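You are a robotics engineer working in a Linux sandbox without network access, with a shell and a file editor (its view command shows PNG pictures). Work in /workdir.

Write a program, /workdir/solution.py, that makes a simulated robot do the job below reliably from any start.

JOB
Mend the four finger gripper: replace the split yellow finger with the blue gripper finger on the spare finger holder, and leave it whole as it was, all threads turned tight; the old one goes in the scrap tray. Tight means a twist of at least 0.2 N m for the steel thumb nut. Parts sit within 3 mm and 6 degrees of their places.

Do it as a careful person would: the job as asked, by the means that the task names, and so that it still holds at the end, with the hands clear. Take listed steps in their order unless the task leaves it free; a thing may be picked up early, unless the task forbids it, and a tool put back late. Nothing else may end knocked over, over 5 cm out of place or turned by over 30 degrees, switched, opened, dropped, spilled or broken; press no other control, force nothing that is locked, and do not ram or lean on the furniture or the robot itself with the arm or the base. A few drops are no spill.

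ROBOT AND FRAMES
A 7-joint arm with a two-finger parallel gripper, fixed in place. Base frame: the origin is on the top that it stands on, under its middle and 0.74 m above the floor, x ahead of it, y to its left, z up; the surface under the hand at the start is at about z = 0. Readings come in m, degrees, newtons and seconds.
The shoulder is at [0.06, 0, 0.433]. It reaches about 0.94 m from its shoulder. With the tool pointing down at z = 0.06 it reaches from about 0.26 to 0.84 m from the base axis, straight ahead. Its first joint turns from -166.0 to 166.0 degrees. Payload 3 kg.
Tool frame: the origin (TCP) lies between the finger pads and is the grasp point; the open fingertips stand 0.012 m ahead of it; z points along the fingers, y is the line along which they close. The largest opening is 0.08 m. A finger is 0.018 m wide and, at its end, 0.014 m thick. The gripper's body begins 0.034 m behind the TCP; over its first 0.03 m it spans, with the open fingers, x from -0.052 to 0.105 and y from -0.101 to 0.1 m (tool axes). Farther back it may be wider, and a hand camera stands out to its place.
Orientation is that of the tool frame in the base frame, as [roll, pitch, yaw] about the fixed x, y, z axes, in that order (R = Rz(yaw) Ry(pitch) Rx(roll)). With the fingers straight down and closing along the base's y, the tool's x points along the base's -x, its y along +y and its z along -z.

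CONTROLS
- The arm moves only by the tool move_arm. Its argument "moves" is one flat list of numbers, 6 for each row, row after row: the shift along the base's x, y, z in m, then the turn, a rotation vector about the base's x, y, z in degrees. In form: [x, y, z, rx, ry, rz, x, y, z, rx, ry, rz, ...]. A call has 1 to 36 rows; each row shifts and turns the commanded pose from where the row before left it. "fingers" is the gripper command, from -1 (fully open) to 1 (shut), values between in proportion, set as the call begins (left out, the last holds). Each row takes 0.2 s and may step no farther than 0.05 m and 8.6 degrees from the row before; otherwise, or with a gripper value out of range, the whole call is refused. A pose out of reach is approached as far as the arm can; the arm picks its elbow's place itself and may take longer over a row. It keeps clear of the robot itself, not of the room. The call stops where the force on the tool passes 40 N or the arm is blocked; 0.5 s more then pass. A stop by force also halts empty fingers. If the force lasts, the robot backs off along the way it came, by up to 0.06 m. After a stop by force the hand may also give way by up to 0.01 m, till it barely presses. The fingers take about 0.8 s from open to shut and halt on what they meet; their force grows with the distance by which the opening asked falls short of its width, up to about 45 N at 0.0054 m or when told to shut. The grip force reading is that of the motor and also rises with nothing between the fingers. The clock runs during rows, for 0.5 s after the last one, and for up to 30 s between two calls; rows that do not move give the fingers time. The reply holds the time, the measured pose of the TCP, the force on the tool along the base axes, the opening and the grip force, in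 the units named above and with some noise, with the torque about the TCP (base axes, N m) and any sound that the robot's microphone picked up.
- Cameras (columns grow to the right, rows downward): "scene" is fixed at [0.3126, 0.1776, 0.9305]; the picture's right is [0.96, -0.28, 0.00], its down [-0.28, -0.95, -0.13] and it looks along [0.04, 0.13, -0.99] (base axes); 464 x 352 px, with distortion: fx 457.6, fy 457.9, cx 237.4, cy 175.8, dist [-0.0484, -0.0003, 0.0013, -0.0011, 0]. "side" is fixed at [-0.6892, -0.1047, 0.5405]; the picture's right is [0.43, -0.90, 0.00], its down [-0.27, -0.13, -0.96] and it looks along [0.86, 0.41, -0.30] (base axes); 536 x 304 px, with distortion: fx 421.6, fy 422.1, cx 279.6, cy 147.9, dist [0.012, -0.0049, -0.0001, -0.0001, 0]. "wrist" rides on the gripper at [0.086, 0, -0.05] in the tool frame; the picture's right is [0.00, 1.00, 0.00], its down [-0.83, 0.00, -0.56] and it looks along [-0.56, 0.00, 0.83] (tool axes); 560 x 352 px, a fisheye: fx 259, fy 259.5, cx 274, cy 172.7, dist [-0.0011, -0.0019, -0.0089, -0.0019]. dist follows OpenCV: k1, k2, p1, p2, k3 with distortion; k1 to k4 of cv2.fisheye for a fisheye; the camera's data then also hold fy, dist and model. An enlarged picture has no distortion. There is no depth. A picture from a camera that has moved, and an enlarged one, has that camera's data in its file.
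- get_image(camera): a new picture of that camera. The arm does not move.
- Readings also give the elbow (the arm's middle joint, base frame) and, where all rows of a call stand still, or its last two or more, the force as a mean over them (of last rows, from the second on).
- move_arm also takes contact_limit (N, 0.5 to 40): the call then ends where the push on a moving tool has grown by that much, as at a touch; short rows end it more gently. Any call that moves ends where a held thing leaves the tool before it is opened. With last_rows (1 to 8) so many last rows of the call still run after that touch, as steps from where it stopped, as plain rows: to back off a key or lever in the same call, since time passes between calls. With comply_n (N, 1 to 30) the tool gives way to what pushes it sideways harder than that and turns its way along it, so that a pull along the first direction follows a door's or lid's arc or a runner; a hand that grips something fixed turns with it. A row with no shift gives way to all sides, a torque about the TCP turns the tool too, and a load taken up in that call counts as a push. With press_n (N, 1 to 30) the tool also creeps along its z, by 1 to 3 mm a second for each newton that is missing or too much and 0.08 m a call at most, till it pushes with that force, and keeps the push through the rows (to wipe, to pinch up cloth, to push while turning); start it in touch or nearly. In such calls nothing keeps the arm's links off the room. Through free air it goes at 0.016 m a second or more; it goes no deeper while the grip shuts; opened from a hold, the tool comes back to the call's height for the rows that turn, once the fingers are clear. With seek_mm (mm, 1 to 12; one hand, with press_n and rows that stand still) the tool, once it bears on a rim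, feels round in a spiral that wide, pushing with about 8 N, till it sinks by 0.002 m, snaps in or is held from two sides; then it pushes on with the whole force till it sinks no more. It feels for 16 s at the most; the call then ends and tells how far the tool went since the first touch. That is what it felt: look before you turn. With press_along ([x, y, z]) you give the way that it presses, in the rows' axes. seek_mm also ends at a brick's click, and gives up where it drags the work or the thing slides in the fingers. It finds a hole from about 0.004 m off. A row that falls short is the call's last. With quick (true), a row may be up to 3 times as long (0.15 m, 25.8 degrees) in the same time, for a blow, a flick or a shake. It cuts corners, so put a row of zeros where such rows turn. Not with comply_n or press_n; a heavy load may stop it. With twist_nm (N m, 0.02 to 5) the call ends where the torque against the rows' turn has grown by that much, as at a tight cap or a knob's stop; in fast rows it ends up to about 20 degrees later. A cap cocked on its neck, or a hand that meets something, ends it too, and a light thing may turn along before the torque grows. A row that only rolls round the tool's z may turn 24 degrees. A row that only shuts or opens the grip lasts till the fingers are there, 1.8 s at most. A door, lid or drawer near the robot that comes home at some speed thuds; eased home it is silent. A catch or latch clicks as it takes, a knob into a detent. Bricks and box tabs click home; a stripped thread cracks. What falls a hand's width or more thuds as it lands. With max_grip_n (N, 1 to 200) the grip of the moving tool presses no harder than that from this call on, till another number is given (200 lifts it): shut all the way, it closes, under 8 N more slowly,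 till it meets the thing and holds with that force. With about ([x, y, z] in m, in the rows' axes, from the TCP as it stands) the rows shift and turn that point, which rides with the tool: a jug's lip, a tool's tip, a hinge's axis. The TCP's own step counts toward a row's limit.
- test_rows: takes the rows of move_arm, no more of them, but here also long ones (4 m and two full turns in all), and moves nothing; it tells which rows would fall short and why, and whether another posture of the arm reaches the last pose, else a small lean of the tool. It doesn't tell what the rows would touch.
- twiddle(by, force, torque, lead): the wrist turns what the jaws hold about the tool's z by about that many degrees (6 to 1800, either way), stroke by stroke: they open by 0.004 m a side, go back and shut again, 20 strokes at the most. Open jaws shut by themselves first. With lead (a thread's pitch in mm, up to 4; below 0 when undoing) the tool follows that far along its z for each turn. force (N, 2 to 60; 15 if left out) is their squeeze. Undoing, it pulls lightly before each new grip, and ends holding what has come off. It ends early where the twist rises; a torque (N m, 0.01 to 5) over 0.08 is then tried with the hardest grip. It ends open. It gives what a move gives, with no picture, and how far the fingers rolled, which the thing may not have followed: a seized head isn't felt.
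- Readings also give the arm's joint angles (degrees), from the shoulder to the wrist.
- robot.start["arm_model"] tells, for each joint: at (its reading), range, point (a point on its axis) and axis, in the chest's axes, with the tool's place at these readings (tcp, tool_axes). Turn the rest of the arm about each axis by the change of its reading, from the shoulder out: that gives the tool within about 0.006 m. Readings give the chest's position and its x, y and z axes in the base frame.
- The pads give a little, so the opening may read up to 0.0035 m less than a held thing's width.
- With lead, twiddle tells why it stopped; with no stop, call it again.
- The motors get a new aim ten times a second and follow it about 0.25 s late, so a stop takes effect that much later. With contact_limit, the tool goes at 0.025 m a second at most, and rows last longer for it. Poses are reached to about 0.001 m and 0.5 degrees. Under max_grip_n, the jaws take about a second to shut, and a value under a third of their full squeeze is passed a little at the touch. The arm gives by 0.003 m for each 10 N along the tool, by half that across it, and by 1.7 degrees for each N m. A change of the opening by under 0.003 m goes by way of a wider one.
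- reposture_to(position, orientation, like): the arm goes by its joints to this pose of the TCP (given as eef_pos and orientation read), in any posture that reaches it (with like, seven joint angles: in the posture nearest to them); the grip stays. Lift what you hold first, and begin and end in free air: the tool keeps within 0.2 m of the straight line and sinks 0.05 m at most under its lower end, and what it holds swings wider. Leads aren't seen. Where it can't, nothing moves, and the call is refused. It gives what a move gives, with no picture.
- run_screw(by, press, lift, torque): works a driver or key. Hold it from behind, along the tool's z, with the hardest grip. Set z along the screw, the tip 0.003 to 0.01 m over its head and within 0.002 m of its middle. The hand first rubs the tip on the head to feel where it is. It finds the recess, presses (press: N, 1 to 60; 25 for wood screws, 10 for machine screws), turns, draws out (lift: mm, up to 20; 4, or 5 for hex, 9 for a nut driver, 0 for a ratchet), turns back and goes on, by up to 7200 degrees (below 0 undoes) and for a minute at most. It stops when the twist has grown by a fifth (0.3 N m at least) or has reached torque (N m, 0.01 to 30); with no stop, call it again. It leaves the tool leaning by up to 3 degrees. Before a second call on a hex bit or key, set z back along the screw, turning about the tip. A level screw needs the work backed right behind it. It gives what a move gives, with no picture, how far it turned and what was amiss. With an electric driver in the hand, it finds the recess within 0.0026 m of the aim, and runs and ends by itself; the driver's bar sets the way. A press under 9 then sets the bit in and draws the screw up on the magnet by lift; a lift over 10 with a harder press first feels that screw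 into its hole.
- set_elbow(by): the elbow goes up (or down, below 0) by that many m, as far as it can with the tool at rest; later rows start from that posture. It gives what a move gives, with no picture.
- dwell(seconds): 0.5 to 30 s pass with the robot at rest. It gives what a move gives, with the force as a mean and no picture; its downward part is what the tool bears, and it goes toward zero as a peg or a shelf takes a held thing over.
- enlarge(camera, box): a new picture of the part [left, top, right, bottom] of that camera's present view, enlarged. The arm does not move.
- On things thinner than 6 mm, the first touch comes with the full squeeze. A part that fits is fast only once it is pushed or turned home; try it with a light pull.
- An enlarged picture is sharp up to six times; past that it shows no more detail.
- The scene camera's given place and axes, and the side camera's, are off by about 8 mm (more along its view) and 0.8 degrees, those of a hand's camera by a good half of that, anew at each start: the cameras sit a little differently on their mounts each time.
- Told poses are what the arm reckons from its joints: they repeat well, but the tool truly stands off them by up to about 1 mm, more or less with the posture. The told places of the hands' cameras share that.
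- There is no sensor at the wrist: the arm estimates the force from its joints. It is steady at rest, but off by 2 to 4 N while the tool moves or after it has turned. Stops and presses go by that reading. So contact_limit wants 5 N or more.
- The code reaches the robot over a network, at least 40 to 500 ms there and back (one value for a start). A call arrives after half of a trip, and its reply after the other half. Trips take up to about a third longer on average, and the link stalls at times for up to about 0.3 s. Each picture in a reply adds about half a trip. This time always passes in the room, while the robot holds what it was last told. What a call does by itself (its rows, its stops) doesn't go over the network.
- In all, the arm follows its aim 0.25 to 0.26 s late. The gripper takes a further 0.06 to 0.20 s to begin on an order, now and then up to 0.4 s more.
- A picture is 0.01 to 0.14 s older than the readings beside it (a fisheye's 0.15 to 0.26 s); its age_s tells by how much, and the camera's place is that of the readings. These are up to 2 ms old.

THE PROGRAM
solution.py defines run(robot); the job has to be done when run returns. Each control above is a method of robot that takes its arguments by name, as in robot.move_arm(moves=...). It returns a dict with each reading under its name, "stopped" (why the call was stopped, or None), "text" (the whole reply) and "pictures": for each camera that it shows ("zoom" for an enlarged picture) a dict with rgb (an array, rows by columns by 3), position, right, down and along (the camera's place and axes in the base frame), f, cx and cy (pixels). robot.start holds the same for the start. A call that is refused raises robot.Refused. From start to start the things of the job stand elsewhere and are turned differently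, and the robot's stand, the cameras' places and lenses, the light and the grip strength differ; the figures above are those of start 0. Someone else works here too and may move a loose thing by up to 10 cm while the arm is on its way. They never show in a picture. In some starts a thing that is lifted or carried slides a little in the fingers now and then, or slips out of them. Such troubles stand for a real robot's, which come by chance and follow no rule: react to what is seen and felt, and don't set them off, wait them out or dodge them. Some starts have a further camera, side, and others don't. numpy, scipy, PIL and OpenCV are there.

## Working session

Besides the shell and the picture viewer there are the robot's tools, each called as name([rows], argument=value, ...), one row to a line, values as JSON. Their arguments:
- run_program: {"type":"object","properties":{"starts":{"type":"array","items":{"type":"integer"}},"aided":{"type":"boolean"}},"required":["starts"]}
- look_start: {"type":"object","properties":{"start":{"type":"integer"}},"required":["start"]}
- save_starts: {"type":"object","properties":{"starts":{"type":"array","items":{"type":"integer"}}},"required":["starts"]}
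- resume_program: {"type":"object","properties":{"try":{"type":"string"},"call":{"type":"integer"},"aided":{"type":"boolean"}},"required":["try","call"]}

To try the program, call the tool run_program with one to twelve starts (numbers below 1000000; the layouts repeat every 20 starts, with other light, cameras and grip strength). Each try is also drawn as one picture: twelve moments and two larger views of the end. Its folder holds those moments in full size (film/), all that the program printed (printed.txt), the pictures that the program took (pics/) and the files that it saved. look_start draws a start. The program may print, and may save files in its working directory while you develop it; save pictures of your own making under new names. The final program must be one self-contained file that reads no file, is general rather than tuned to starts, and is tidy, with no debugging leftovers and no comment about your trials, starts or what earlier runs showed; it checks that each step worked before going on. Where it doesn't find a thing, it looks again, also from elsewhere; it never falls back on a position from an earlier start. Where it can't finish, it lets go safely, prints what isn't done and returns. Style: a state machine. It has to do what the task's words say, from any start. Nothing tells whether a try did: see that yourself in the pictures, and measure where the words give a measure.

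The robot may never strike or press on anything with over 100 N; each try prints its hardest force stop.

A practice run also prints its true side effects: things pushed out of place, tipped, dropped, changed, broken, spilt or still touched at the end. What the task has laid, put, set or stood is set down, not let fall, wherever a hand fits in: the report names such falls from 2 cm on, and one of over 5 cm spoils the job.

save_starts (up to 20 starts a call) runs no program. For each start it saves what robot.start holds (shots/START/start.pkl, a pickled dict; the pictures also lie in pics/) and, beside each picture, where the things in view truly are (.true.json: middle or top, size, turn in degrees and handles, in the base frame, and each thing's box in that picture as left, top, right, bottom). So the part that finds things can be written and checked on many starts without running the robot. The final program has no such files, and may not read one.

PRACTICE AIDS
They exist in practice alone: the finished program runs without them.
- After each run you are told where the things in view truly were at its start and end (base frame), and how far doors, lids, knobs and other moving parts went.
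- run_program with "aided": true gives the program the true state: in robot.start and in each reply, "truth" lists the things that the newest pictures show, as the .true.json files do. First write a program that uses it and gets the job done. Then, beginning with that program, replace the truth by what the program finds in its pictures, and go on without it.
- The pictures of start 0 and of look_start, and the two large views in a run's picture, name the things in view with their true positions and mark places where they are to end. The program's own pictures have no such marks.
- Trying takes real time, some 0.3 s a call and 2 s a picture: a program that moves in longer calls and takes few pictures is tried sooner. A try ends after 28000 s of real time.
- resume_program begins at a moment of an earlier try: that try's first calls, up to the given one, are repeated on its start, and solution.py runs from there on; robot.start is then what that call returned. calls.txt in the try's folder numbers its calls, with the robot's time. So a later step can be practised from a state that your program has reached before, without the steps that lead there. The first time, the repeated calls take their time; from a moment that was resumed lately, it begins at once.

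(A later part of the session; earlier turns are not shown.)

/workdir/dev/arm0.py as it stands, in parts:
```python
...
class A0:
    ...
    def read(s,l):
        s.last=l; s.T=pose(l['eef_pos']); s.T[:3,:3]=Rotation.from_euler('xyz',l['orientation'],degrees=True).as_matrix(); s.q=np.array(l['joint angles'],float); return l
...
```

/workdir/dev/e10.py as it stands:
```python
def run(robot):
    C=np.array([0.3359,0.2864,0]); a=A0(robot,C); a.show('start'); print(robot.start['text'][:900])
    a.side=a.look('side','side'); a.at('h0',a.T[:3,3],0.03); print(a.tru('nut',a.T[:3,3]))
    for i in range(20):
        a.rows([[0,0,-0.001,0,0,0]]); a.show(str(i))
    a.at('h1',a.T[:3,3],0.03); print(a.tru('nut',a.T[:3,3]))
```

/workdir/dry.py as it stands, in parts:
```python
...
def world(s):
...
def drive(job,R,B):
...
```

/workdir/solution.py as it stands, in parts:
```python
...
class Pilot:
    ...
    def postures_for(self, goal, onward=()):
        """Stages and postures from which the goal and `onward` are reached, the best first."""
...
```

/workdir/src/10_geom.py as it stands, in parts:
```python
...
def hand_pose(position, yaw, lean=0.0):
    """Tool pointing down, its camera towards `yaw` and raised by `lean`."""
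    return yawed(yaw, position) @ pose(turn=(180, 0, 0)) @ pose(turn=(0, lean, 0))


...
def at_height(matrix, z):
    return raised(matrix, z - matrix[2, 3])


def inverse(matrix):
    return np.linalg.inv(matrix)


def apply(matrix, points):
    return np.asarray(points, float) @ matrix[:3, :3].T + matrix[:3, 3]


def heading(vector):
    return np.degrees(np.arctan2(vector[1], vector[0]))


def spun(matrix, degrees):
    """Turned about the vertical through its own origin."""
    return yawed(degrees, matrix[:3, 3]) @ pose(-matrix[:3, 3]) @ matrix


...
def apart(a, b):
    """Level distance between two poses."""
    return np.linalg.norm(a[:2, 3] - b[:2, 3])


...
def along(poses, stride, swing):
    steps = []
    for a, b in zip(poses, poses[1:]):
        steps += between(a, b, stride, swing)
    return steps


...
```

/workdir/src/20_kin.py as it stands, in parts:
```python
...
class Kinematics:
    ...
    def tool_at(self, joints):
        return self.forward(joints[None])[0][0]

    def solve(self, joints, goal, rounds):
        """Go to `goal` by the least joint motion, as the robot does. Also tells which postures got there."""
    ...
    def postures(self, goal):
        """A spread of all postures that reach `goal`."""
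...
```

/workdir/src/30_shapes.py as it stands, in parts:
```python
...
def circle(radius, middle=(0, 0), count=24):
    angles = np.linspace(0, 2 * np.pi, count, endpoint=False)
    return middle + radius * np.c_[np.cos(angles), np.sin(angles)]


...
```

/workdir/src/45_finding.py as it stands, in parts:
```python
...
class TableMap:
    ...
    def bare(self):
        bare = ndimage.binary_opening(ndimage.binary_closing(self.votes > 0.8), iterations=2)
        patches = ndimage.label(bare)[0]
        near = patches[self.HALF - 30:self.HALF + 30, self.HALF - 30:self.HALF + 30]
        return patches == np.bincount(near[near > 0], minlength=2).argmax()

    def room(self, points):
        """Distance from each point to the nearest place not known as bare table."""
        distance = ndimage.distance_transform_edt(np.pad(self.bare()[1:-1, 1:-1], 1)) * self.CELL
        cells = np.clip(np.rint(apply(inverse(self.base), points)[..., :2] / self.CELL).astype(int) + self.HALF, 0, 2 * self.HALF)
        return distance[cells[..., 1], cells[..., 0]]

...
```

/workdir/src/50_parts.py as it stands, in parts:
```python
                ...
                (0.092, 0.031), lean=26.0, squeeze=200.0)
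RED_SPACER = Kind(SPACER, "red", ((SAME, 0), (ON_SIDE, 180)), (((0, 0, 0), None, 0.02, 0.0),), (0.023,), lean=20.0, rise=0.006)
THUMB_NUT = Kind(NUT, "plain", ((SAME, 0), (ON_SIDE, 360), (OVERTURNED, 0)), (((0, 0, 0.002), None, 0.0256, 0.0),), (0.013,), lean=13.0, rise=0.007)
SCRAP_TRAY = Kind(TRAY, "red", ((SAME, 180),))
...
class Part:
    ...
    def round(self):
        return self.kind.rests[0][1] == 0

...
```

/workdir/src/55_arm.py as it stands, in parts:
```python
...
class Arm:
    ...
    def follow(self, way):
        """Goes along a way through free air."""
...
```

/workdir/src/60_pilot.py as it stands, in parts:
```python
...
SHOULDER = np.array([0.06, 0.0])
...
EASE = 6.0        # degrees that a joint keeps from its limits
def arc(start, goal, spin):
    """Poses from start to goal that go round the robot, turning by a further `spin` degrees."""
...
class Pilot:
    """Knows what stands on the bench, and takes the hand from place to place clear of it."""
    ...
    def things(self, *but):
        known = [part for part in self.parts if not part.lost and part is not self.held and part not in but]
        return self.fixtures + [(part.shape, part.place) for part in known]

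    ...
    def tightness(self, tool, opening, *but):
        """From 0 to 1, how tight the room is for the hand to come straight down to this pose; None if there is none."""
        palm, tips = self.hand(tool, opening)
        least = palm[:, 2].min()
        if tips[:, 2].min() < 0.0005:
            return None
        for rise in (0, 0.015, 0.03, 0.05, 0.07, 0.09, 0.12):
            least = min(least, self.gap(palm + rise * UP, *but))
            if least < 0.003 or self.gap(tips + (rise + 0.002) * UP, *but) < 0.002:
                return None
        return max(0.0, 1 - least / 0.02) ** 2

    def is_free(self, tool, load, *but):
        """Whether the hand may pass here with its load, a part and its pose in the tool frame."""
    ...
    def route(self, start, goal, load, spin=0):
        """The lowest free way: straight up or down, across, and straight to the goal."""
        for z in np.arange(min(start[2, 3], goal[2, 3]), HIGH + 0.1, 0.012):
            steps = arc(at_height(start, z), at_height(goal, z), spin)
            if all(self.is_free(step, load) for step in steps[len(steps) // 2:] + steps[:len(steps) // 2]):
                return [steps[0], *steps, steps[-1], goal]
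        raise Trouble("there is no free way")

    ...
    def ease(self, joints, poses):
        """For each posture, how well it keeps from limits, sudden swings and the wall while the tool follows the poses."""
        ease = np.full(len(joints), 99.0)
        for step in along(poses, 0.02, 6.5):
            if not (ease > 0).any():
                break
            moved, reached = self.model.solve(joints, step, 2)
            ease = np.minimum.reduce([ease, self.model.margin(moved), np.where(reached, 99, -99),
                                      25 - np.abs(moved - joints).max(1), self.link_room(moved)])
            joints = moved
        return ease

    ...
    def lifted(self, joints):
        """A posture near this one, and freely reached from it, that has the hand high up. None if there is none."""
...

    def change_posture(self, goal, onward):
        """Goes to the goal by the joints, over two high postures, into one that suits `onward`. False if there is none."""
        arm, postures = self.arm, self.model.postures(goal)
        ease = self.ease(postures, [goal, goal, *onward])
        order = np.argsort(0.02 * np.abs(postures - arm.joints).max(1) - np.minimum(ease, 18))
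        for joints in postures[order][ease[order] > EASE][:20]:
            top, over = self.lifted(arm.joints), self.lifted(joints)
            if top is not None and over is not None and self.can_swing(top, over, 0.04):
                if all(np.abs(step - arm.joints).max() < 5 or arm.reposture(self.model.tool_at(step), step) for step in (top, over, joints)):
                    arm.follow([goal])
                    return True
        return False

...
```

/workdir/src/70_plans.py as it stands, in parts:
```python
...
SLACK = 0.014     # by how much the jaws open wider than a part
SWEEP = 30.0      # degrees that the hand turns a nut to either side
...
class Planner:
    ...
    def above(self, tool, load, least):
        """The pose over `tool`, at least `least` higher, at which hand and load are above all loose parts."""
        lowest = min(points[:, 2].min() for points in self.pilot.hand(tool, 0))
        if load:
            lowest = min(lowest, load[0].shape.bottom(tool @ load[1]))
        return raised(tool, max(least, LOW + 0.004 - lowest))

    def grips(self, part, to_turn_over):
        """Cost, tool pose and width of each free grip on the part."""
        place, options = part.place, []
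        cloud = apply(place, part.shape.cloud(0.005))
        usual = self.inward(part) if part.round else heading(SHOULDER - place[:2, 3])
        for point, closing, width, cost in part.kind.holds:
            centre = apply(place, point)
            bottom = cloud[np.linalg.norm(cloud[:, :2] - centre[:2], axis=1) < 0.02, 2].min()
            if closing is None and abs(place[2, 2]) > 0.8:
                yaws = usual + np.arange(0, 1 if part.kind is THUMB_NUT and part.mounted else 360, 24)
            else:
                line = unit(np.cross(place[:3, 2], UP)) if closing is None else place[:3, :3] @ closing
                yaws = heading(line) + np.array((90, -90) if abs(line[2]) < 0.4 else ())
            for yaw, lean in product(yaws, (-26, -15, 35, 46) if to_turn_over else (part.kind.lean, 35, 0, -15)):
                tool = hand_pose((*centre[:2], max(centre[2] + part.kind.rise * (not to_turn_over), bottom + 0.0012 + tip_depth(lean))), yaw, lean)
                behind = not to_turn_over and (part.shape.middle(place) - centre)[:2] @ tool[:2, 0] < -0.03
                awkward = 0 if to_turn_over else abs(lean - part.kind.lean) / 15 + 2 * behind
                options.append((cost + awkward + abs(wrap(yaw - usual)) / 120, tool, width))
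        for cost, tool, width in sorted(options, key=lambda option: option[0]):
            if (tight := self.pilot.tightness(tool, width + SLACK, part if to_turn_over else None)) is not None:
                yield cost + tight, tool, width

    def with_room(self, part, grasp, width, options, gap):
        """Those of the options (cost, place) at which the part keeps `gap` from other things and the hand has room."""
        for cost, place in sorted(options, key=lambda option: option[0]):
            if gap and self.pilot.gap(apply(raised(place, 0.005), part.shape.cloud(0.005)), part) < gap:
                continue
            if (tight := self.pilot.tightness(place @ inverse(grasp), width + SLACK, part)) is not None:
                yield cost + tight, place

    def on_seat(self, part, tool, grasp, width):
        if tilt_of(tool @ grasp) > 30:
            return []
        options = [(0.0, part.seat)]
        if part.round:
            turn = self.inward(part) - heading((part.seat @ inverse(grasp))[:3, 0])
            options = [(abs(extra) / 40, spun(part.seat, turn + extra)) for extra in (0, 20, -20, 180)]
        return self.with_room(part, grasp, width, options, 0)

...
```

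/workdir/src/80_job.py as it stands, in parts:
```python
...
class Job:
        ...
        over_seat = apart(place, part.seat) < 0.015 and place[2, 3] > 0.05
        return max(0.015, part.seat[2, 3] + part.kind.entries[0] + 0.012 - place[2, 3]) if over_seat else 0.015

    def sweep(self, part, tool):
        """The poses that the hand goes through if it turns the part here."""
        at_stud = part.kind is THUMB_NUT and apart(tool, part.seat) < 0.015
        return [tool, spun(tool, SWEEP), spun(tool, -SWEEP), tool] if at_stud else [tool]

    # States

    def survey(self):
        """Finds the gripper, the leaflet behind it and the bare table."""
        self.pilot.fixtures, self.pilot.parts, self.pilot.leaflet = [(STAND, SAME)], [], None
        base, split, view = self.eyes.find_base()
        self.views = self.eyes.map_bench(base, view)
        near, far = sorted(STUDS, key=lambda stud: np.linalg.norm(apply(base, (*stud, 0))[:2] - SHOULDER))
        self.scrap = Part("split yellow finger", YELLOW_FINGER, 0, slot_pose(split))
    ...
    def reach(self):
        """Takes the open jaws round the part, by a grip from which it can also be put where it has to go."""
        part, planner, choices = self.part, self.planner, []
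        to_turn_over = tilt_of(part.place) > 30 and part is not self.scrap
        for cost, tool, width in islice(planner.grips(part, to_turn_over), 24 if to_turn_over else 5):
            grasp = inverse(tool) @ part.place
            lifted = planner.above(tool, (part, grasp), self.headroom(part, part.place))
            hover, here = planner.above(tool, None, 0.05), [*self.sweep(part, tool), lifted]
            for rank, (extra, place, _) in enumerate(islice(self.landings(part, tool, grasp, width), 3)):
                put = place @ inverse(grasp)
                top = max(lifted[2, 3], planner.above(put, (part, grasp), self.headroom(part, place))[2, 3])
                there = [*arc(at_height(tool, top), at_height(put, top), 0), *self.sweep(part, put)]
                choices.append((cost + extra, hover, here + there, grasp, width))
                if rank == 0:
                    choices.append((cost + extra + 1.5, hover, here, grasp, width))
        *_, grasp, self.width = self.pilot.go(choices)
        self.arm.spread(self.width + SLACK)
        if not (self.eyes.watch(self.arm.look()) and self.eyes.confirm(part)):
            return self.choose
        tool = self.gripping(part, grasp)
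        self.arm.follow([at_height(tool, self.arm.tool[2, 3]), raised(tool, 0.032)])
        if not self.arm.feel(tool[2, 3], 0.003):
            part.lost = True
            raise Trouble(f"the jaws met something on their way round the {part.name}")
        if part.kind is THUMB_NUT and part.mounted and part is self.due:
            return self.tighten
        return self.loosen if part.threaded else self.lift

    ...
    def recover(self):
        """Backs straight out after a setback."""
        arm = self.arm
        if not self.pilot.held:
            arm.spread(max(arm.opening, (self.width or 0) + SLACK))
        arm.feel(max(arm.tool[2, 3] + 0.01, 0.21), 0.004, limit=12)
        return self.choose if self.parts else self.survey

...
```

```bash
cd /workdir && grep -n -i -B1 -A8 "spacer\|0.085\|0.093" dev/e9.py dev/e10.py dev/e11.py dev/e12.py | cut -c1-220 | head -70
```

```text
dev/e9.py-15-    P=C-0.02*U+0.17*V
dev/e9.py:16:    a.go(H(N,0.22),H(P,0.22),H(P,0.03)); a.go(H(P,0.005),contact_limit=6); a.show('spacer down'); a.grip(0.04); a.go(H(P,0.27))
dev/e9.py-17-    T=hand_pose(C+0.089*U+0.27*Z,225,20); o=Rotation.from_matrix(T[:3,:3]).as_euler('xyz',degrees=True)
dev/e9.py-18-    a.read(robot.reposture_to(position=T[:3,3].tolist(),orientation=o.tolist(),like=[45,10,0,140,0,65,0])); a.show('natural')
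dev/e9.py-19-    H=lambda p,z,y=225,l=20: hand_pose(p+z*Z,y,l)
dev/e9.py-20-    G=C+0.089*U
dev/e9.py:21:    a.prepare([H(G,0.25),H(G,0.085),H(G,0.25)])
dev/e9.py-22-    a.go(H(G,0.22),H(G,0.11),fingers=-0.2); a.go(H(G,0.0865),contact_limit=8,hold=2); a.show('at plate'); a.look('p0'); a.at('p0s',C+0.06*U+0.09*Z,0.07,'side')
dev/e9.py-23-    a.grip(0,max_grip_n=200); a.rows([[0]*6]*3); a.show('grip'); TG=a.T.copy(); a.look('p1')
dev/e9.py-24-    for z in (0.005,0.015,0.03,0.06,0.1):
dev/e9.py-25-        a.go(raised(TG,z),contact_limit=10,hold=3); a.show('lift %g'%z); a.look('p_l%d'%(z*1000)); print(a.tru('plate',C)); a.at('p_s%d'%(z*1000),C+(0.08+z)*Z,0.11,'side')
dev/e9.py-26-    a.go(raised(TG,0.13),hold=2); a.look('p2'); a.at('p2z',C+0.2*Z+0.04*U,0.06)
dev/e9.py:27:    D=0.19*U+0.085*V
dev/e9.py-28-    a.go(pose(D)@raised(TG,0.13),pose(D)@raised(TG,-0.06)); a.go(pose(D)@raised(TG,-0.08),contact_limit=6,hold=2); a.show('plate down'); a.look('p3'); print(a.tru('plate',C))
dev/e9.py-29-    a.grip(0.05); a.go(raised(a.T,0.06),hold=2); a.look('p4'); print(a.tru('plate',C)); a.go(at_height(a.T,0.22))
dev/e9.py-30-    Y=C-0.02*U+0.025*V
dev/e9.py-31-    a.go(H(Y+0.02*U,0.20,225,20),hold=2); a.look('y0'); a.at('y0z',C+0.072*Z,0.08); a.at('y0s',C+0.11*Z,0.08,'side')
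dev/e9.py-32-    Yg=C-0.02*U+0.028*V
dev/e9.py-33-    a.go(H(Yg,0.19,225,10),fingers=0.1); a.go(H(Yg,0.145,225,10),contact_limit=8,hold=2); a.show('at yellow'); a.look('y1'); a.at('y1s',Y+0.12*Z,0.06,'side')
dev/e9.py-34-    a.grip(0,max_grip_n=20); a.rows([[0]*6]*3); a.show('grip'); TG=a.T.copy(); a.look('y2'); a.at('y2s',Y+0.12*Z,0.06,'side'); print(a.tru('yellow',C))
dev/e9.py-35-    a.go(raised(TG,0.02),contact_limit=10,hold=2); a.show('lift'); a.look('y3'); a.at('y3z',Y+0.12*Z,0.05); a.at('y3s',Y+0.12*Z,0.06,'side'); print(a.tru('yellow',C))
--
dev/e11.py-13-    P=C-0.02*U+0.17*V
dev/e11.py:14:    a.go(H(N,0.22),H(P,0.22),H(P,0.02)); soft(a,H(P,0.01)); a.show('spacer down'); a.grip(0.04); a.go(H(P,0.27))
dev/e11.py-15-    H=lambda p,z,y=225,l=20: hand_pose(p+z*Z,y,l); G=C+0.089*U
dev/e11.py-16-    rep(a,H(G,0.27),[45,10,0,140,0,65,0])
dev/e11.py-17-    a.go(H(G,0.22),H(G,0.11),fingers=-0.2); a.go(H(G,0.0865),contact_limit=8,hold=2); a.settle(H(G,0.0865)); shut(a,200); TP=a.T.copy(); a.show('plate grip'); a.look('pl0')
dev/e11.py:18:    a.go(raised(TP,0.11),contact_limit=10); D=0.19*U+0.085*V
dev/e11.py-19-    a.go(pose(D)@raised(TP,0.11),pose(D)@raised(TP,-0.068)); soft(a,pose(D)@raised(TP,-0.08)); a.show('plate down'); TQ=a.T.copy(); a.grip(0.05); a.go(at_height(a.T,0.22))
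dev/e11.py-20-    Y=C-0.02*U+0.025*V
dev/e11.py-21-    a.go(H(Y,0.22,225,10),H(Y,0.19,225,10),fingers=0.2); a.go(H(Y,0.145,225,10),contact_limit=8); a.settle(H(Y,0.145,225,10)); a.at('ya',Y+0.11*Z,0.05)
dev/e11.py-22-    shut(a,30); a.show('grip'); TG=a.T.copy(); a.at('yb',Y+0.11*Z,0.05); print(a.tru('yellow',C))
dev/e11.py-23-    a.go(raised(TG,0.02),contact_limit=10,hold=2); a.at('yc',Y+0.13*Z,0.05); print(a.tru('yellow',C))
dev/e11.py-24-    D=np.array([0.555,0.477,0])-Y
dev/e11.py-25-    a.go(raised(TG,0.11),pose(D)@raised(TG,0.11),pose(D)@raised(TG,-0.058)); soft(a,pose(D)@raised(TG,-0.07)); a.show('yellow down'); a.grip(0.032); a.go(at_height(a.T,0.22))
dev/e11.py-26-    S=np.array([0.296,0.415,0]); y=74+90
--
dev/e11.py-34-    H=lambda p,z,y=225,l=17: hand_pose(p+z*Z,y,l); P=C+0.19*U+0.15*V; a.look('x','scene'); 
dev/e11.py:35:    a.go(H(P,0.22),H(P,0.05),fingers=0); a.go(H(P,0.0158),contact_limit=8); shut(a,20); a.show('spacer'); a.go(H(P,0.22),H(F,0.22),H(F,0.122)); a.settle(H(F,0.122)); a.at('sp',F+0.1*Z,0.03); a.at('sps',F+0.
dev/e11.py:36:    soft(a,H(F,0.092),stride=0.001); a.show('spacer on'); a.grip(0.04); a.go(H(F,0.22))
dev/e11.py-37-    P=C+0.25*U+0.15*V
dev/e11.py-38-    a.go(H(P,0.22),H(P,0.05),fingers=0); a.go(H(P,0.0155),contact_limit=8); shut(a,30); a.show('nut'); a.go(H(P,0.22),H(F,0.22),H(F,0.125)); a.settle(H(F,0.125)); a.at('n',F+0.1*Z,0.03); a.at('ns',F+0.1*Z,0
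dev/e11.py-39-    soft(a,H(F,0.105)); a.show('nut on'); a.at('ns2',F+0.1*Z,0.03,'side'); print(a.tru('nut',F))
```

```bash
cd /workdir && sed -n 1,13p dev/e11.py | cut -c1-260; sed -n 8,15p dev/e9.py | cut -c1-260; ls runs
```

```text
def soft(a,T,lim=6,stride=0.0006):
    return a.go(T,stride=stride,contact_limit=lim)
def rep(a,T,like):
    o=Rotation.from_matrix(T[:3,:3]).as_euler('xyz',degrees=True)
    a.read(a.r.reposture_to(position=T[:3,3].tolist(),orientation=o.tolist(),like=like))
def shut(a,n):
    a.rows([[0]*6],fingers=1,max_grip_n=n); a.rows([[0]*6]*3)
def run(robot):
    C=np.array([0.3359,0.2864,0]); a=A0(robot,C); a.side=a.look('side','side')
    N=C-0.068*U; F=C+0.068*U; H=lambda p,z,y=45,l=17: hand_pose(p+z*Z,y,l); P=C+0.04*U+0.17*V
    a.go(H(P,0.019)); soft(a,H(P,0.010)); a.show('nut down'); print(a.last['text']); a.grip(0.04); a.go(H(P,0.22))
    a.go(H(N,0.22),H(N,0.125)); a.go(H(N,0.0955),contact_limit=8); shut(a,20); a.show('grip'); a.go(H(N,0.125),contact_limit=8,hold=2)
    P=C-0.02*U+0.17*V
    for i in range(20):
        a.go(H(N,0.1125,y-32),fingers=0.15,pre=1); a.rows([[0]*6]+[[0,0,0,0,0,8]]*8,fingers=1,max_grip_n=30)
        z0=a.T[2,3]; a.rows([[0,0,0.002,0,0,0],[0]*6]); print(i,a.T[2,3]-z0)
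        if a.T[2,3]-z0>0.0012: break
        a.rows([[0,0,-0.002,0,0,0]])
    a.show('off'); a.go(raised(a.T,0.02),contact_limit=8); a.go(H(N,0.22),H(P,0.22),H(P,0.03)); a.go(H(P,0.005),contact_limit=6); a.show('nut down'); a.grip(0.04); a.go(H(P,0.22))
    a.go(H(N,0.22),H(N,0.125)); a.go(H(N,0.0955),contact_limit=8); a.grip(0,max_grip_n=20); a.show('grip'); a.go(H(N,0.125),contact_limit=8,hold=2)
    P=C-0.02*U+0.17*V
002_start8
003_start8
004_start18
005_start18
006_start18
007_start18
008_start0
009_start0
010_start18
011_start18
012_start18
013_start18
014_start18
015_start18
016_start18
017_start18
018_start1
019_start1
019_start3
020_start1
021_start1
022_start0
```

```bash
cd /workdir && python3 - <<'E'
import re
s=open('src/60_pilot.py').read()
s=s.replace("if least < 0.003 or","if least < 0.0015 or")
open('src/60_pilot.py','w').write(s)
s=open('src/50_parts.py').read()
s=s.replace("lean=13.0, rise=0.007","lean=14.0, rise=0.008").replace("lean=20.0, rise=0.006","lean=17.0, rise=0.0095")
open('src/50_parts.py','w').write(s)
s=open('src/70_plans.py').read()
s=s.replace('''    def grips(self, part, to_turn_over):''','''    def sweep(self, part, tool):
        """The poses that the hand goes through if it turns the part here."""
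        at_stud = part.kind is THUMB_NUT and apart(tool, part.seat) < 0.015
        return [tool, spun(tool, SWEEP), spun(tool, -SWEEP), tool] if at_stud else [tool]

    def tightness(self, part, tool, width, *but):
        """The tightest of the hand's poses when it works on the part here; None if there is no room."""
        values = [self.pilot.tightness(step, width + SLACK, *but) for step in self.sweep(part, tool)[:3]]
        return None if None in values else max(values)

    def grips(self, part, to_turn_over):''')
s=s.replace("usual + np.arange(0, 1 if part.kind is THUMB_NUT and part.mounted else 360, 24)","usual + np.arange(0, 360, 180 if part.mounted else 22.5)")
s=s.replace("else (part.kind.lean, 35, 0, -15)):","else (part.kind.lean, 35, 0, -part.kind.lean)):")
s=s.replace("abs(lean - part.kind.lean) / 15 + 2 * behind","abs(abs(lean) - part.kind.lean) / 15 + 0.5 * (lean < 0) + 2 * behind")
s=s.replace("if (tight := self.pilot.tightness(tool, width + SLACK, part if to_turn_over else None)) is not None:","if (tight := self.tightness(part, tool, width, part if to_turn_over else None)) is not None:")
s=s.replace("if (tight := self.pilot.tightness(place @ inverse(grasp), width + SLACK, part)) is not None:","if (tight := self.tightness(part, place @ inverse(grasp), width, part)) is not None:")
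s=s.replace("options = [(abs(extra) / 40, spun(part.seat, turn + extra)) for extra in (0, 20, -20, 180)]","options = [(extra / 180, spun(part.seat, turn + extra)) for extra in (0, 180)]")
open('src/70_plans.py','w').write(s)
s=open('src/80_job.py').read()
a=s.index('    def sweep(self'); b=s.index('    # States')
s=s[:a]+s[b:]
s=s.replace("*self.sweep(part,","*planner.sweep(part,").replace(" self.sweep(part,"," self.planner.sweep(part,")
open('src/80_job.py','w').write(s)
E
timeout 550 python3 dry.py 0
```

```text
reach  far thumb nut        uv [ 0.068 -0.     0.107] yaw -180 lean  14  j [ 57.  26.  -4. 140.   8.  28.   1.] 0.6s
carry  far thumb nut        uv [0.15  0.125 0.136] yaw -180 lean  14  j [ 65.  32.  -1. 120.   7.  42.  13.] 0.3s
   reposture [ 58.  11.   1. 118.   6.  66.  13.]
   reposture [ -11.  -32.   53.  154. -125.  -21.  -61.]
   reposture [  -5.   12.   45.  162. -126.    8.  -61.]
reach  near thumb nut       uv [-0.068 -0.     0.107] yaw   -0 lean  14  j [  -5.   27.   41.  159. -134.   20.  -59.] 1.6s
carry  near thumb nut       uv [-0.025  0.15   0.136] yaw  -30 lean  14  j [ 17.  29.  53. 151. -89.  33. -45.] 0.3s
reach  near spacer          uv [-0.068  0.     0.095] yaw    0 lean  17  j [  -5.   31.   42.  159. -142.   25.  -53.] 0.5s
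carry  near spacer          uv [0.025 0.175 0.134] yaw    0 lean  17  j [  19.   34.   49.  143. -100.   29.  -70.] 0.4s
reach  far spacer           uv [0.068 0.    0.095] yaw -180 lean  17  j [  9.  37.  37. 136. -37.  38.  33.] 0.7s
carry  far spacer           uv [0.075 0.15  0.134] yaw -180 lean  17  j [ 21.  38.  44. 129. -31.  43.  44.] 0.3s
reach  retainer plate       uv [ 0.089 -0.     0.088] yaw -180 lean  26  j [ 11.  44.  37. 125. -32.  51.  28.] 1.4s
carry  retainer plate       uv [ 0.344 -0.002  0.135] yaw  120 lean  26  j [21. 63. 33. 74. -9. 63. 62.] 1.7s
   reposture [ 21.  52.  41.  66. -15.  81.  61.]
   reposture [ 30. -20.  29. 155.  12.  41.   8.]
   reposture [ 27.  -0.  32. 161.   5.  29.   9.]
reach  split yellow finger  uv [-0.02   0.024  0.145] yaw  180 lean  10  j [ 29.  12.  26. 159. -11.  20.  20.] 1.8s
carry  split yellow finger  uv [-0.02   0.024  0.163] yaw -180 lean  10  j [ 26.   8.  30. 160.  -5.  23.  16.] 20.2s
carry  split yellow finger  uv [ 0.163 -0.019  0.198] yaw  180 lean  10  j [ 23.  23.  25. 127. -13.  43.  14.] 0.3s
reach  spare blue finger    uv [ 0.163 -0.019  0.143] yaw -180 lean  10  j [ 26.  30.  22. 126. -18.  37.  17.] 4.7s
reach  spare blue finger    uv [ 0.163 -0.019  0.21 ] yaw -180 lean  10  j [ 23.  21.  26. 127. -13.  44.  13.] 4.2s
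0 picks 6 reps 6 margin 11 cpu 39 [('carry', 'split yellow finger', 'the arm has no way to get there'), ('reach', 'spare blue finger', 'the arm has no way to get there'), ('reach', 'spare blue finger', 'the arm has no way to get there')]
```

```bash
cd /workdir && cat > t21.py <<'E'
exec(open('dry.py').read().split("if __name__")[0]); V=False
job,R,B=world(int(sys.argv[1])); p=job.pilot
go=Pilot.go
def dbg(self,choices):
    try: return go(self,choices)
    except Trouble:
        print('FAIL',job.part.name,'held',self.held and self.held.name,'at',self.arm.joints.round(),len(choices))
        for c in choices[:10]:
            T=inverse(B)@c[1]; J=self.model.postures(c[1]); e=self.ease(J,[c[1],c[1],*c[2]]); way=self.route(self.arm.tool,c[1],self.load)
            print('  %.2f'%c[0],T[:3,3].round(3),'yaw %.0f lean %.0f'%(heading(T[:3,0]),np.degrees(np.arcsin(T[2,0]))),len(J),len(J) and (e.max().round(),J[e.argmax()].round()),'direct',self.ease(self.arm.joints[None],[self.arm.tool,*way]).round(),way[0][2,3].round(3),'top',self.lifted(self.arm.joints) is not None)
        raise
Pilot.go=dbg
drive(job,R,B)
E
timeout 500 python3 t21.py 0
```

```text
FAIL split yellow finger held split yellow finger at [ 26.   8.  30. 160.  -5.  23.  16.] 12
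  0.00 [ 0.163 -0.019  0.198] yaw 180 lean 10 89 (np.float64(23.0), array([ 99.,  32., -49., 126.,  34.,  48., -19.])) direct [-99.] 0.259 top False
  0.33 [ 0.163 -0.019  0.198] yaw 150 lean 10 90 (np.float64(22.0), array([-78., -34., 126., 126.,  44.,  51.,   2.])) direct [-99.] 0.259 top False
  0.33 [ 0.164 -0.019  0.198] yaw -150 lean 10 76 (np.float64(23.0), array([100.,  31., -49., 127.,  28.,  45., -44.])) direct [-99.] 0.259 top False
  0.67 [ 0.162 -0.018  0.198] yaw 120 lean 10 85 (np.float64(22.0), array([-77., -34., 125., 128.,  51.,  49.,  26.])) direct [-99.] 0.259 top False
  0.69 [ 0.164 -0.018  0.198] yaw -120 lean 10 71 (np.float64(22.0), array([ 96.,  27., -44., 130.,  18.,  38., -65.])) direct [-99.] 0.259 top False
  1.05 [ 0.162 -0.018  0.198] yaw 90 lean 10 61 (np.float64(22.0), array([ 70.,  19., -21., 134.,  33.,  32.,  66.])) direct [-99.] 0.259 top False
  1.24 [ 0.164 -0.018  0.198] yaw -90 lean 10 72 (np.float64(22.0), array([ 24.,  21.,  26., 132., -35.,  35., -57.])) direct [-99.] 0.259 top False
  1.57 [ 0.162 -0.017  0.198] yaw 60 lean 10 82 (np.float64(22.0), array([ 66.,  18., -15., 137.,  34.,  23.,  96.])) direct [-99.] 0.259 top False
  1.33 [ 0.164 -0.017  0.198] yaw -60 lean 10 95 (np.float64(22.0), array([  87.,   21.,  -34.,  137.,    6.,   21., -116.])) direct [-99.] 0.259 top False
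  1.67 [ 0.163 -0.017  0.198] yaw 30 lean 10 76 (np.float64(20.0), array([   9.,   21.,   36.,  140.,  -26.,   16., -189.])) direct [-99.] 0.259 top False
FAIL spare blue finger held None at [ 26.  30.  22. 126. -18.  37.  17.] 20
  0.88 [-0.122 -0.09   0.132] yaw -144 lean 10 114 (np.float64(-2.0), array([  37.,   23.,   16.,  151.,  143.,  -19., -173.])) direct [-1.] 0.192 top True
  2.38 [-0.122 -0.09   0.132] yaw -144 lean 10 114 (np.float64(5.0), array([  38.,   23.,   15.,  151.,  145.,  -18., -175.])) direct [-1.] 0.192 top True
  6.34 [-0.122 -0.09   0.132] yaw -144 lean 10 114 (np.float64(-0.0), array([  43.,   23.,    7.,  150.,  153.,  -18., -184.])) direct [-1.] 0.192 top True
  6.44 [-0.122 -0.09   0.132] yaw -144 lean 10 114 (np.float64(-0.0), array([  44.,   23.,    6.,  149.,  154.,  -18., -186.])) direct [-1.] 0.192 top True
  1.37 [-0.122 -0.09   0.132] yaw -144 lean -10 72 (np.float64(-6.0), array([ -19.,   19.,   32.,  161., -148.,    1.,   78.])) direct [-99.] 0.192 top True
  2.87 [-0.122 -0.09   0.132] yaw -144 lean -10 72 (np.float64(-6.0), array([ -19.,   19.,   32.,  161., -148.,    1.,   78.])) direct [-99.] 0.192 top True
  6.94 [-0.122 -0.09   0.132] yaw -144 lean -10 72 (np.float64(-6.0), array([ -19.,   19.,   32.,  161., -148.,    1.,   78.])) direct [-99.] 0.192 top True
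  7.14 [-0.122 -0.09   0.132] yaw -144 lean -10 72 (np.float64(-6.0), array([ -19.,   19.,   32.,  161., -148.,    1.,   78.])) direct [-99.] 0.192 top True
  1.30 [-0.122 -0.09   0.131] yaw -144 lean 0 88 (np.float64(-3.0), array([  35.,   18.,    8.,  154.,  162.,   -8., -200.])) direct [-2.] 0.191 top True
  2.80 [-0.122 -0.09   0.131] yaw -144 lean 0 88 (np.float64(-3.0), array([  35.,   18.,    8.,  154.,  162.,   -8., -200.])) direct [-2.] 0.191 top True
FAIL spare blue finger held None at [ 23.  21.  26. 127. -13.  44.  13.] 20
  0.88 [-0.122 -0.09   0.132] yaw -144 lean 10 114 (np.float64(-2.0), array([  37.,   23.,   16.,  151.,  143.,  -19., -173.])) direct [-1.] 0.192 top True
  2.38 [-0.122 -0.09   0.132] yaw -144 lean 10 114 (np.float64(5.0), array([  38.,   23.,   15.,  151.,  145.,  -18., -175.])) direct [-1.] 0.192 top True
  6.34 [-0.122 -0.09   0.132] yaw -144 lean 10 114 (np.float64(-0.0), array([  43.,   23.,    7.,  150.,  153.,  -18., -184.])) direct [-1.] 0.192 top True
  6.44 [-0.122 -0.09   0.132] yaw -144 lean 10 114 (np.float64(-0.0), array([  44.,   23.,    6.,  149.,  154.,  -18., -186.])) direct [-1.] 0.192 top True
  1.37 [-0.122 -0.09   0.132] yaw -144 lean -10 72 (np.float64(-6.0), array([ -19.,   19.,   32.,  161., -148.,    1.,   78.])) direct [-99.] 0.192 top True
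  2.87 [-0.122 -0.09   0.132] yaw -144 lean -10 72 (np.float64(-6.0), array([ -19.,   19.,   32.,  161., -148.,    1.,   78.])) direct [-99.] 0.192 top True
  6.94 [-0.122 -0.09   0.132] yaw -144 lean -10 72 (np.float64(-6.0), array([ -19.,   19.,   32.,  161., -148.,    1.,   78.])) direct [-99.] 0.192 top True
  7.14 [-0.122 -0.09   0.132] yaw -144 lean -10 72 (np.float64(-6.0), array([ -19.,   19.,   32.,  161., -148.,    1.,   78.])) direct [-99.] 0.192 top True
  1.30 [-0.122 -0.09   0.131] yaw -144 lean 0 88 (np.float64(-3.0), array([  35.,   18.,    8.,  154.,  162.,   -8., -200.])) direct [-2.] 0.191 top True
  2.80 [-0.122 -0.09   0.131] yaw -144 lean 0 88 (np.float64(-3.0), array([  35.,   18.,    8.,  154.,  162.,   -8., -200.])) direct [-2.] 0.191 top True
```

```bash
cd /workdir && cat > t22.py <<'E'
exec(open('dry.py').read().split("if __name__")[0]); V=False
job,R,B=world(0); p=job.pilot; M=p.model
q=np.array([[26.,8,30,160,-5,23,16]]); T=M.tool_at(q[0]); G=hand_pose(apply(B,(0.163,-0.019,0.259)),225,10)
for st in along([T,at_height(T,0.259),*arc(at_height(T,0.259),G,0)],0.02,6.5):
    q,ok=M.solve(q,st,2); print(st[:3,3].round(3),q.round(),ok)
E
python3 t22.py
```

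```text
[0.235 0.29  0.182] [[ 24.   3.  33. 161.   1.  27.  12.]] [ True]
[0.235 0.29  0.201] [[ 24.  -2.  35. 161.   7.  30.   8.]] [ True]
[0.235 0.29  0.221] [[ 25.  -6.  35. 161.  11.  35.   5.]] [False]
[0.235 0.29  0.24 ] [[ 26. -11.  35. 160.  14.  39.   3.]] [ True]
[0.235 0.29  0.259] [[ 27. -14.  34. 160.  15.  43.   2.]] [ True]
[0.235 0.29  0.259] [[ 27. -14.  34. 160.  15.  43.   2.]] [ True]
[0.246 0.298 0.259] [[ 25. -12.  34. 158.  13.  43.   2.]] [ True]
[0.258 0.307 0.259] [[ 24.  -9.  34. 155.  11.  43.   3.]] [ True]
[0.27  0.315 0.259] [[ 23.  -7.  34. 153.   9.  43.   4.]] [ True]
[0.283 0.324 0.259] [[ 22.  -4.  34. 150.   6.  43.   5.]] [ True]
[0.297 0.333 0.259] [[ 21.  -2.  34. 147.   4.  44.   6.]] [ True]
[0.311 0.342 0.259] [[ 20.   1.  33. 145.   1.  44.   7.]] [ True]
[0.326 0.351 0.259] [[ 20.   4.  33. 141.  -1.  45.   8.]] [ True]
[0.342 0.36  0.259] [[ 19.   7.  32. 138.  -3.  46.   9.]] [ True]
[0.358 0.369 0.259] [[ 19.   9.  31. 135.  -5.  47.  10.]] [ True]
[0.376 0.378 0.259] [[ 20.  12.  30. 131.  -7.  49.  10.]] [ True]
[0.385 0.383 0.259] [[ 20.  14.  30. 129.  -8.  49.  10.]] [ True]
[0.394 0.388 0.259] [[ 20.  15.  30. 127.  -9.  50.  10.]] [ True]
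```

```bash
cd /workdir && python3 - <<'E'
s=open('src/60_pilot.py').read()
s=s.replace("self.model.solve(joints, step, 2)","self.model.solve(joints, step, 3)")
s=s.replace('''        arm, postures = self.arm, self.model.postures(goal)
        ease = self.ease(postures, [goal, goal, *onward])
        order = np.argsort(0.02 * np.abs(postures - arm.joints).max(1) - np.minimum(ease, 18))
        for joints in postures[order][ease[order] > EASE][:20]:
            top, over''','''        arm = self.arm
        for joints in self.postures_for(goal, onward)[:20]:
            if not self.is_free(arm.tool, self.load):
                arm.follow(self.route(arm.tool, arm.tool, self.load)[:1])
            top, over''')
s=s.replace('''    def change_posture(self''','''    def postures_for(self, goal, onward):
        """Postures at the goal from which the arm can go on through `onward`, the best first."""
        postures = self.model.postures(goal)
        ease = self.ease(postures, [goal, goal, *onward])
        order = np.argsort(0.02 * np.abs(postures - self.arm.joints).max(1) - np.minimum(ease, 18))
        return postures[order][ease[order] > EASE]

    def change_posture(self''')
open('src/60_pilot.py','w').write(s)
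s=open('src/70_plans.py').read()
s=s.replace("else (part.kind.lean, 35, 0, -part.kind.lean)):","else (part.kind.lean, part.kind.lean + 10, 38, 0, -part.kind.lean)):")
s=s.replace('''            if (tight := self.tightness(part, tool, width, part if to_turn_over else None)) is not None:
                yield cost + tight, tool, width''','''            tight = self.tightness(part, tool, width, part if to_turn_over else None)
            if tight is not None and len(self.pilot.postures_for(self.above(tool, None, 0.05), self.sweep(part, tool))):
                yield cost + tight, tool, width''')
open('src/70_plans.py','w').write(s)
E
timeout 550 python3 dry.py 0
```

```text
reach  far thumb nut        uv [ 0.068 -0.     0.107] yaw -180 lean  14  j [ 57.  26.  -4. 140.   8.  28.   1.] 1.2s
carry  far thumb nut        uv [0.15  0.125 0.136] yaw -180 lean  14  j [ 65.  32.  -1. 120.   7.  42.  13.] 0.3s
   reposture [ 58.  11.   1. 118.   6.  66.  13.]
   reposture [   7.  -37.   27.  166. -137.  -21.  -56.]
   reposture [   5.   10.   36.  161. -129.    6.  -57.]
reach  near thumb nut       uv [-0.068 -0.     0.107] yaw   -0 lean  14  j [   4.   25.   35.  158. -137.   17.  -53.] 2.2s
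carry  near thumb nut       uv [-0.025  0.15   0.136] yaw  -30 lean  14  j [ 25.  24.  45. 151. -86.  28. -46.] 0.4s
reach  near spacer          uv [-0.068 -0.     0.095] yaw    0 lean  17  j [   5.   27.   35.  158. -145.   22.  -45.] 1.0s
carry  near spacer          uv [0.025 0.175 0.134] yaw    0 lean  17  j [ 26.  30.  41. 143. -99.  24. -68.] 0.4s
reach  far spacer           uv [0.068 0.    0.095] yaw -180 lean  17  j [ 17.  34.  30. 136. -29.  35.  27.] 1.0s
carry  far spacer           uv [0.075 0.15  0.134] yaw -180 lean  17  j [ 28.  35.  38. 130. -23.  41.  39.] 0.3s
reach  retainer plate       uv [ 0.089 -0.     0.088] yaw -180 lean  26  j [ 17.  41.  31. 125. -25.  49.  24.] 2.0s
carry  retainer plate       uv [ 0.344 -0.002  0.135] yaw  120 lean  26  j [25. 61. 27. 75. -2. 62. 59.] 1.8s
reach  split yellow finger  uv [-0.02   0.024  0.145] yaw -180 lean  10  j [ 12.  15.  39. 159. -23.  21.  29.] 0.9s
carry  split yellow finger  uv [ 0.163 -0.019  0.198] yaw -180 lean  10  j [  2.  30.  47. 126. -30.  47.  25.] 0.4s
   reposture [  9.  17.  55. 119. -27.  72.  28.]
   reposture [  44.  -25.   15.  162.  149.  -15. -174.]
   reposture [  34.   17.   16.  157.  140.   -7. -173.]
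reach  spare blue finger    uv [-0.122 -0.09   0.079] yaw -144 lean  -0  j [  54.   28.   -3.  154.  143.    3. -173.] 3.0s
   reposture [ -13.  -31.   59.  161.  155.  -25. -198.]
   reposture [  85.  -37.  -34.  166.    1.   48. -162.]
   reposture [  86.   -3.  -29.  167.   -6.   16. -162.]
carry  spare blue finger    uv [-0.02   0.024  0.198] yaw    0 lean  -0  j [  86.   -3.  -29.  167.   -6.   16. -162.] 1.7s
reach  retainer plate       uv [ 0.345 -0.002  0.016] yaw  120 lean  26  j [ 66.  82. -39.  59.  67.  75.  33.] 1.3s
carry  retainer plate       uv [ 0.089 -0.     0.197] yaw -180 lean  26  j [108.  34. -57. 128.  33.  66. -18.] 0.4s
reach  far spacer           uv [0.075 0.15  0.015] yaw -180 lean  17  j [107.  54. -33. 119.  58.  45. -15.] 0.9s
carry  far spacer           uv [0.068 0.    0.135] yaw -180 lean  17  j [108.  36. -50. 137.  45.  47. -25.] 0.3s
   reposture [ 97.  10. -55. 132.  50.  85. -24.]
   reposture [ 98.   8.  -3. 127. 138. -18.  88.]
   reposture [ 98.  31.  -7. 128. 137. -12.  89.]
reach  near spacer          uv [0.025 0.175 0.015] yaw    0 lean  17  j [110.  52. -18. 120. 142.   1.  93.] 3.2s
carry  near spacer          uv [-0.068 -0.     0.135] yaw    0 lean  17  j [128.  24. -48. 160. 144.  12.  76.] 0.3s
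reach  near thumb nut       uv [-0.025  0.15   0.018] yaw  -22 lean  14  j [108.  50. -15. 124. 150.  -4. 107.] 1.1s
carry  near thumb nut       uv [-0.068  0.     0.138] yaw    0 lean  14  j [118.  21. -41. 159. 139.   8.  77.] 0.4s
reach  far thumb nut        uv [0.15  0.125 0.018] yaw -157 lean  14  j [ 46.  52.  18. 111. -28.  36.  16.] 2.4s
carry  far thumb nut        uv [ 0.068 -0.     0.138] yaw -180 lean  14  j [ 28.  22.  22. 142. -13.  32.  16.] 0.3s
Done: the spare finger is in, both nuts are tight and the split finger is in the scrap tray.
0 picks 12 reps 12 margin 5 cpu 28 []
```

```bash
cd /workdir && python3 - <<'E'
s=open('src/60_pilot.py').read()
s=s.replace("order = np.argsort(0.02 * np.abs(postures - self.arm.joints).max(1) - np.minimum(ease, 18))","order = np.argsort(0.01 * np.abs(postures - self.arm.joints).max(1) + 0.05 * np.abs(postures[:, 2]) - np.minimum(ease, 18))")
open('src/60_pilot.py','w').write(s)
E
export OMP_NUM_THREADS=1 OPENBLAS_NUM_THREADS=1; (timeout 560 python3 dry.py 1 2 3 4 5 6 7 8 9 10 > d1.txt 2>&1 &); timeout 560 python3 dry.py 11 12 13 14 15 16 17 18 19 0 > d2.txt 2>&1; sleep 15; cat d1.txt d2.txt | grep -v Done
```

```text
1 picks 5 reps 6 margin 10 cpu 19 [('carry', 'retainer plate', 'the arm has no way to get there'), ('carry', 'retainer plate', 'the arm has no way to get there'), ('carry', 'retainer plate', 'the arm has no way to get there')]
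2 picks 12 reps 12 margin 0 cpu 22 [('release', 'retainer plate', 'the hand is caught')]
3 picks 5 reps 3 margin 7 cpu 18 [('carry', 'retainer plate', 'the arm has no way to get there'), ('carry', 'retainer plate', 'the arm has no way to get there'), ('carry', 'retainer plate', 'the arm has no way to get there')]
4 picks 5 reps 3 margin 10 cpu 18 [('carry', 'retainer plate', 'the arm has no way to get there'), ('carry', 'retainer plate', 'the arm has no way to get there'), ('carry', 'retainer plate', 'the arm has no way to get there')]
5 picks 5 reps 3 margin 15 cpu 9 [('carry', 'retainer plate', 'the arm has no way to get there'), ('carry', 'retainer plate', 'the arm has no way to get there'), ('carry', 'retainer plate', 'the arm has no way to get there')]
6 picks 12 reps 6 margin 8 cpu 19 []
7 picks 12 reps 6 margin 0 cpu 65 [('reach', 'far thumb nut', 'the arm has no way to get there'), ('reach', 'far thumb nut', 'the arm fell short of its aim')]
8 picks 12 reps 9 margin 11 cpu 21 []
9 picks 5 reps 0 margin 12 cpu 10 [('carry', 'retainer plate', 'the arm has no way to get there'), ('carry', 'retainer plate', 'the arm has no way to get there'), ('carry', 'retainer plate', 'the arm has no way to get there')]
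11 picks 5 reps 6 margin 10 cpu 19 [('carry', 'retainer plate', 'the arm has no way to get there'), ('carry', 'retainer plate', 'the arm has no way to get there'), ('carry', 'retainer plate', 'the arm has no way to get there')]
12 picks 5 reps 3 margin 10 cpu 17 [('carry', 'retainer plate', 'the arm has no way to get there'), ('carry', 'retainer plate', 'the arm has no way to get there'), ('carry', 'retainer plate', 'the arm has no way to get there')]
13 picks 5 reps 3 margin 6 cpu 40 [('carry', 'near spacer', 'the arm has no way to get there'), ('carry', 'retainer plate', 'the arm has no way to get there'), ('carry', 'retainer plate', 'the arm has no way to get there')]
14 picks 5 reps 3 margin 10 cpu 17 [('carry', 'retainer plate', 'the arm has no way to get there'), ('carry', 'retainer plate', 'the arm has no way to get there'), ('carry', 'retainer plate', 'the arm has no way to get there')]
15 picks 12 reps 3 margin 6 cpu 20 []
16 picks 12 reps 12 margin 7 cpu 25 []
17 picks 5 reps 3 margin 16 cpu 12 [('carry', 'retainer plate', 'the arm has no way to get there'), ('carry', 'retainer plate', 'the arm has no way to get there'), ('carry', 'retainer plate', 'the arm has no way to get there')]
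18 picks 5 reps 3 margin 18 cpu 11 [('carry', 'retainer plate', 'the arm has no way to get there'), ('carry', 'retainer plate', 'the arm has no way to get there'), ('carry', 'retainer plate', 'the arm has no way to get there')]
19 picks 5 reps 3 margin 18 cpu 10 [('carry', 'retainer plate', 'the arm has no way to get there'), ('carry', 'retainer plate', 'the arm has no way to get there'), ('carry', 'retainer plate', 'the arm has no way to get there')]
0 picks 12 reps 12 margin 5 cpu 29 []
```

```bash
cd /workdir && cat > t23.py <<'E'
exec(open('dry.py').read().split("if __name__")[0]); V=False
ims=[]
for s in map(int,sys.argv[1:]):
    job,R,B=world(s); p=job.pilot
    state=job.choose; marks=[]
    try:
        while state and not (state.__name__=='reach' and 'yellow' in job.part.name): state=state()
    except Trouble as e: print(s,e)
    k=500; im=np.zeros((300,450,3),np.uint8); px=lambda P:np.rint((apply(inverse(B),P)[...,:2]*(k,-k))+(170,170)).astype(np.int32)
    m=job.eyes.map; q=px(m.points[m.bare()]); q=q[(q>=0).all(1)&(q<(449,299)).all(1)]
    for a in q: cv2.circle(im,tuple(map(int,a)),2,(50,90,50),-1)
    for sh,pl in p.things()+([(p.held.shape,job.arm.tool@p.grasp)] if p.held else []):
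        for c in sh.corners: cv2.polylines(im,[cv2.convexHull(px(apply(pl,c)))],True,(255,255,255))
    for r in (0.28,0.5,0.72): cv2.circle(im,tuple(map(int,px(np.r_[SHOULDER,0]))),int(r*k),(0,200,255))
    cv2.putText(im,str(s),(5,20),0,0.7,(0,0,255),2); ims.append(im)
cv2.imwrite('v/a.png',np.vstack([np.hstack(ims[i:i+3]) for i in range(0,len(ims),3)]))
E
OMP_NUM_THREADS=1 timeout 500 python3 t23.py 1 3 5 9 13 17 18 19 2
```

```text
1 the arm has no way to get there
3 the arm has no way to get there
5 the arm has no way to get there
9 the arm has no way to get there
13 the arm has no way to get there
17 the arm has no way to get there
18 the arm has no way to get there
19 the arm has no way to get there
2 the hand is caught
```

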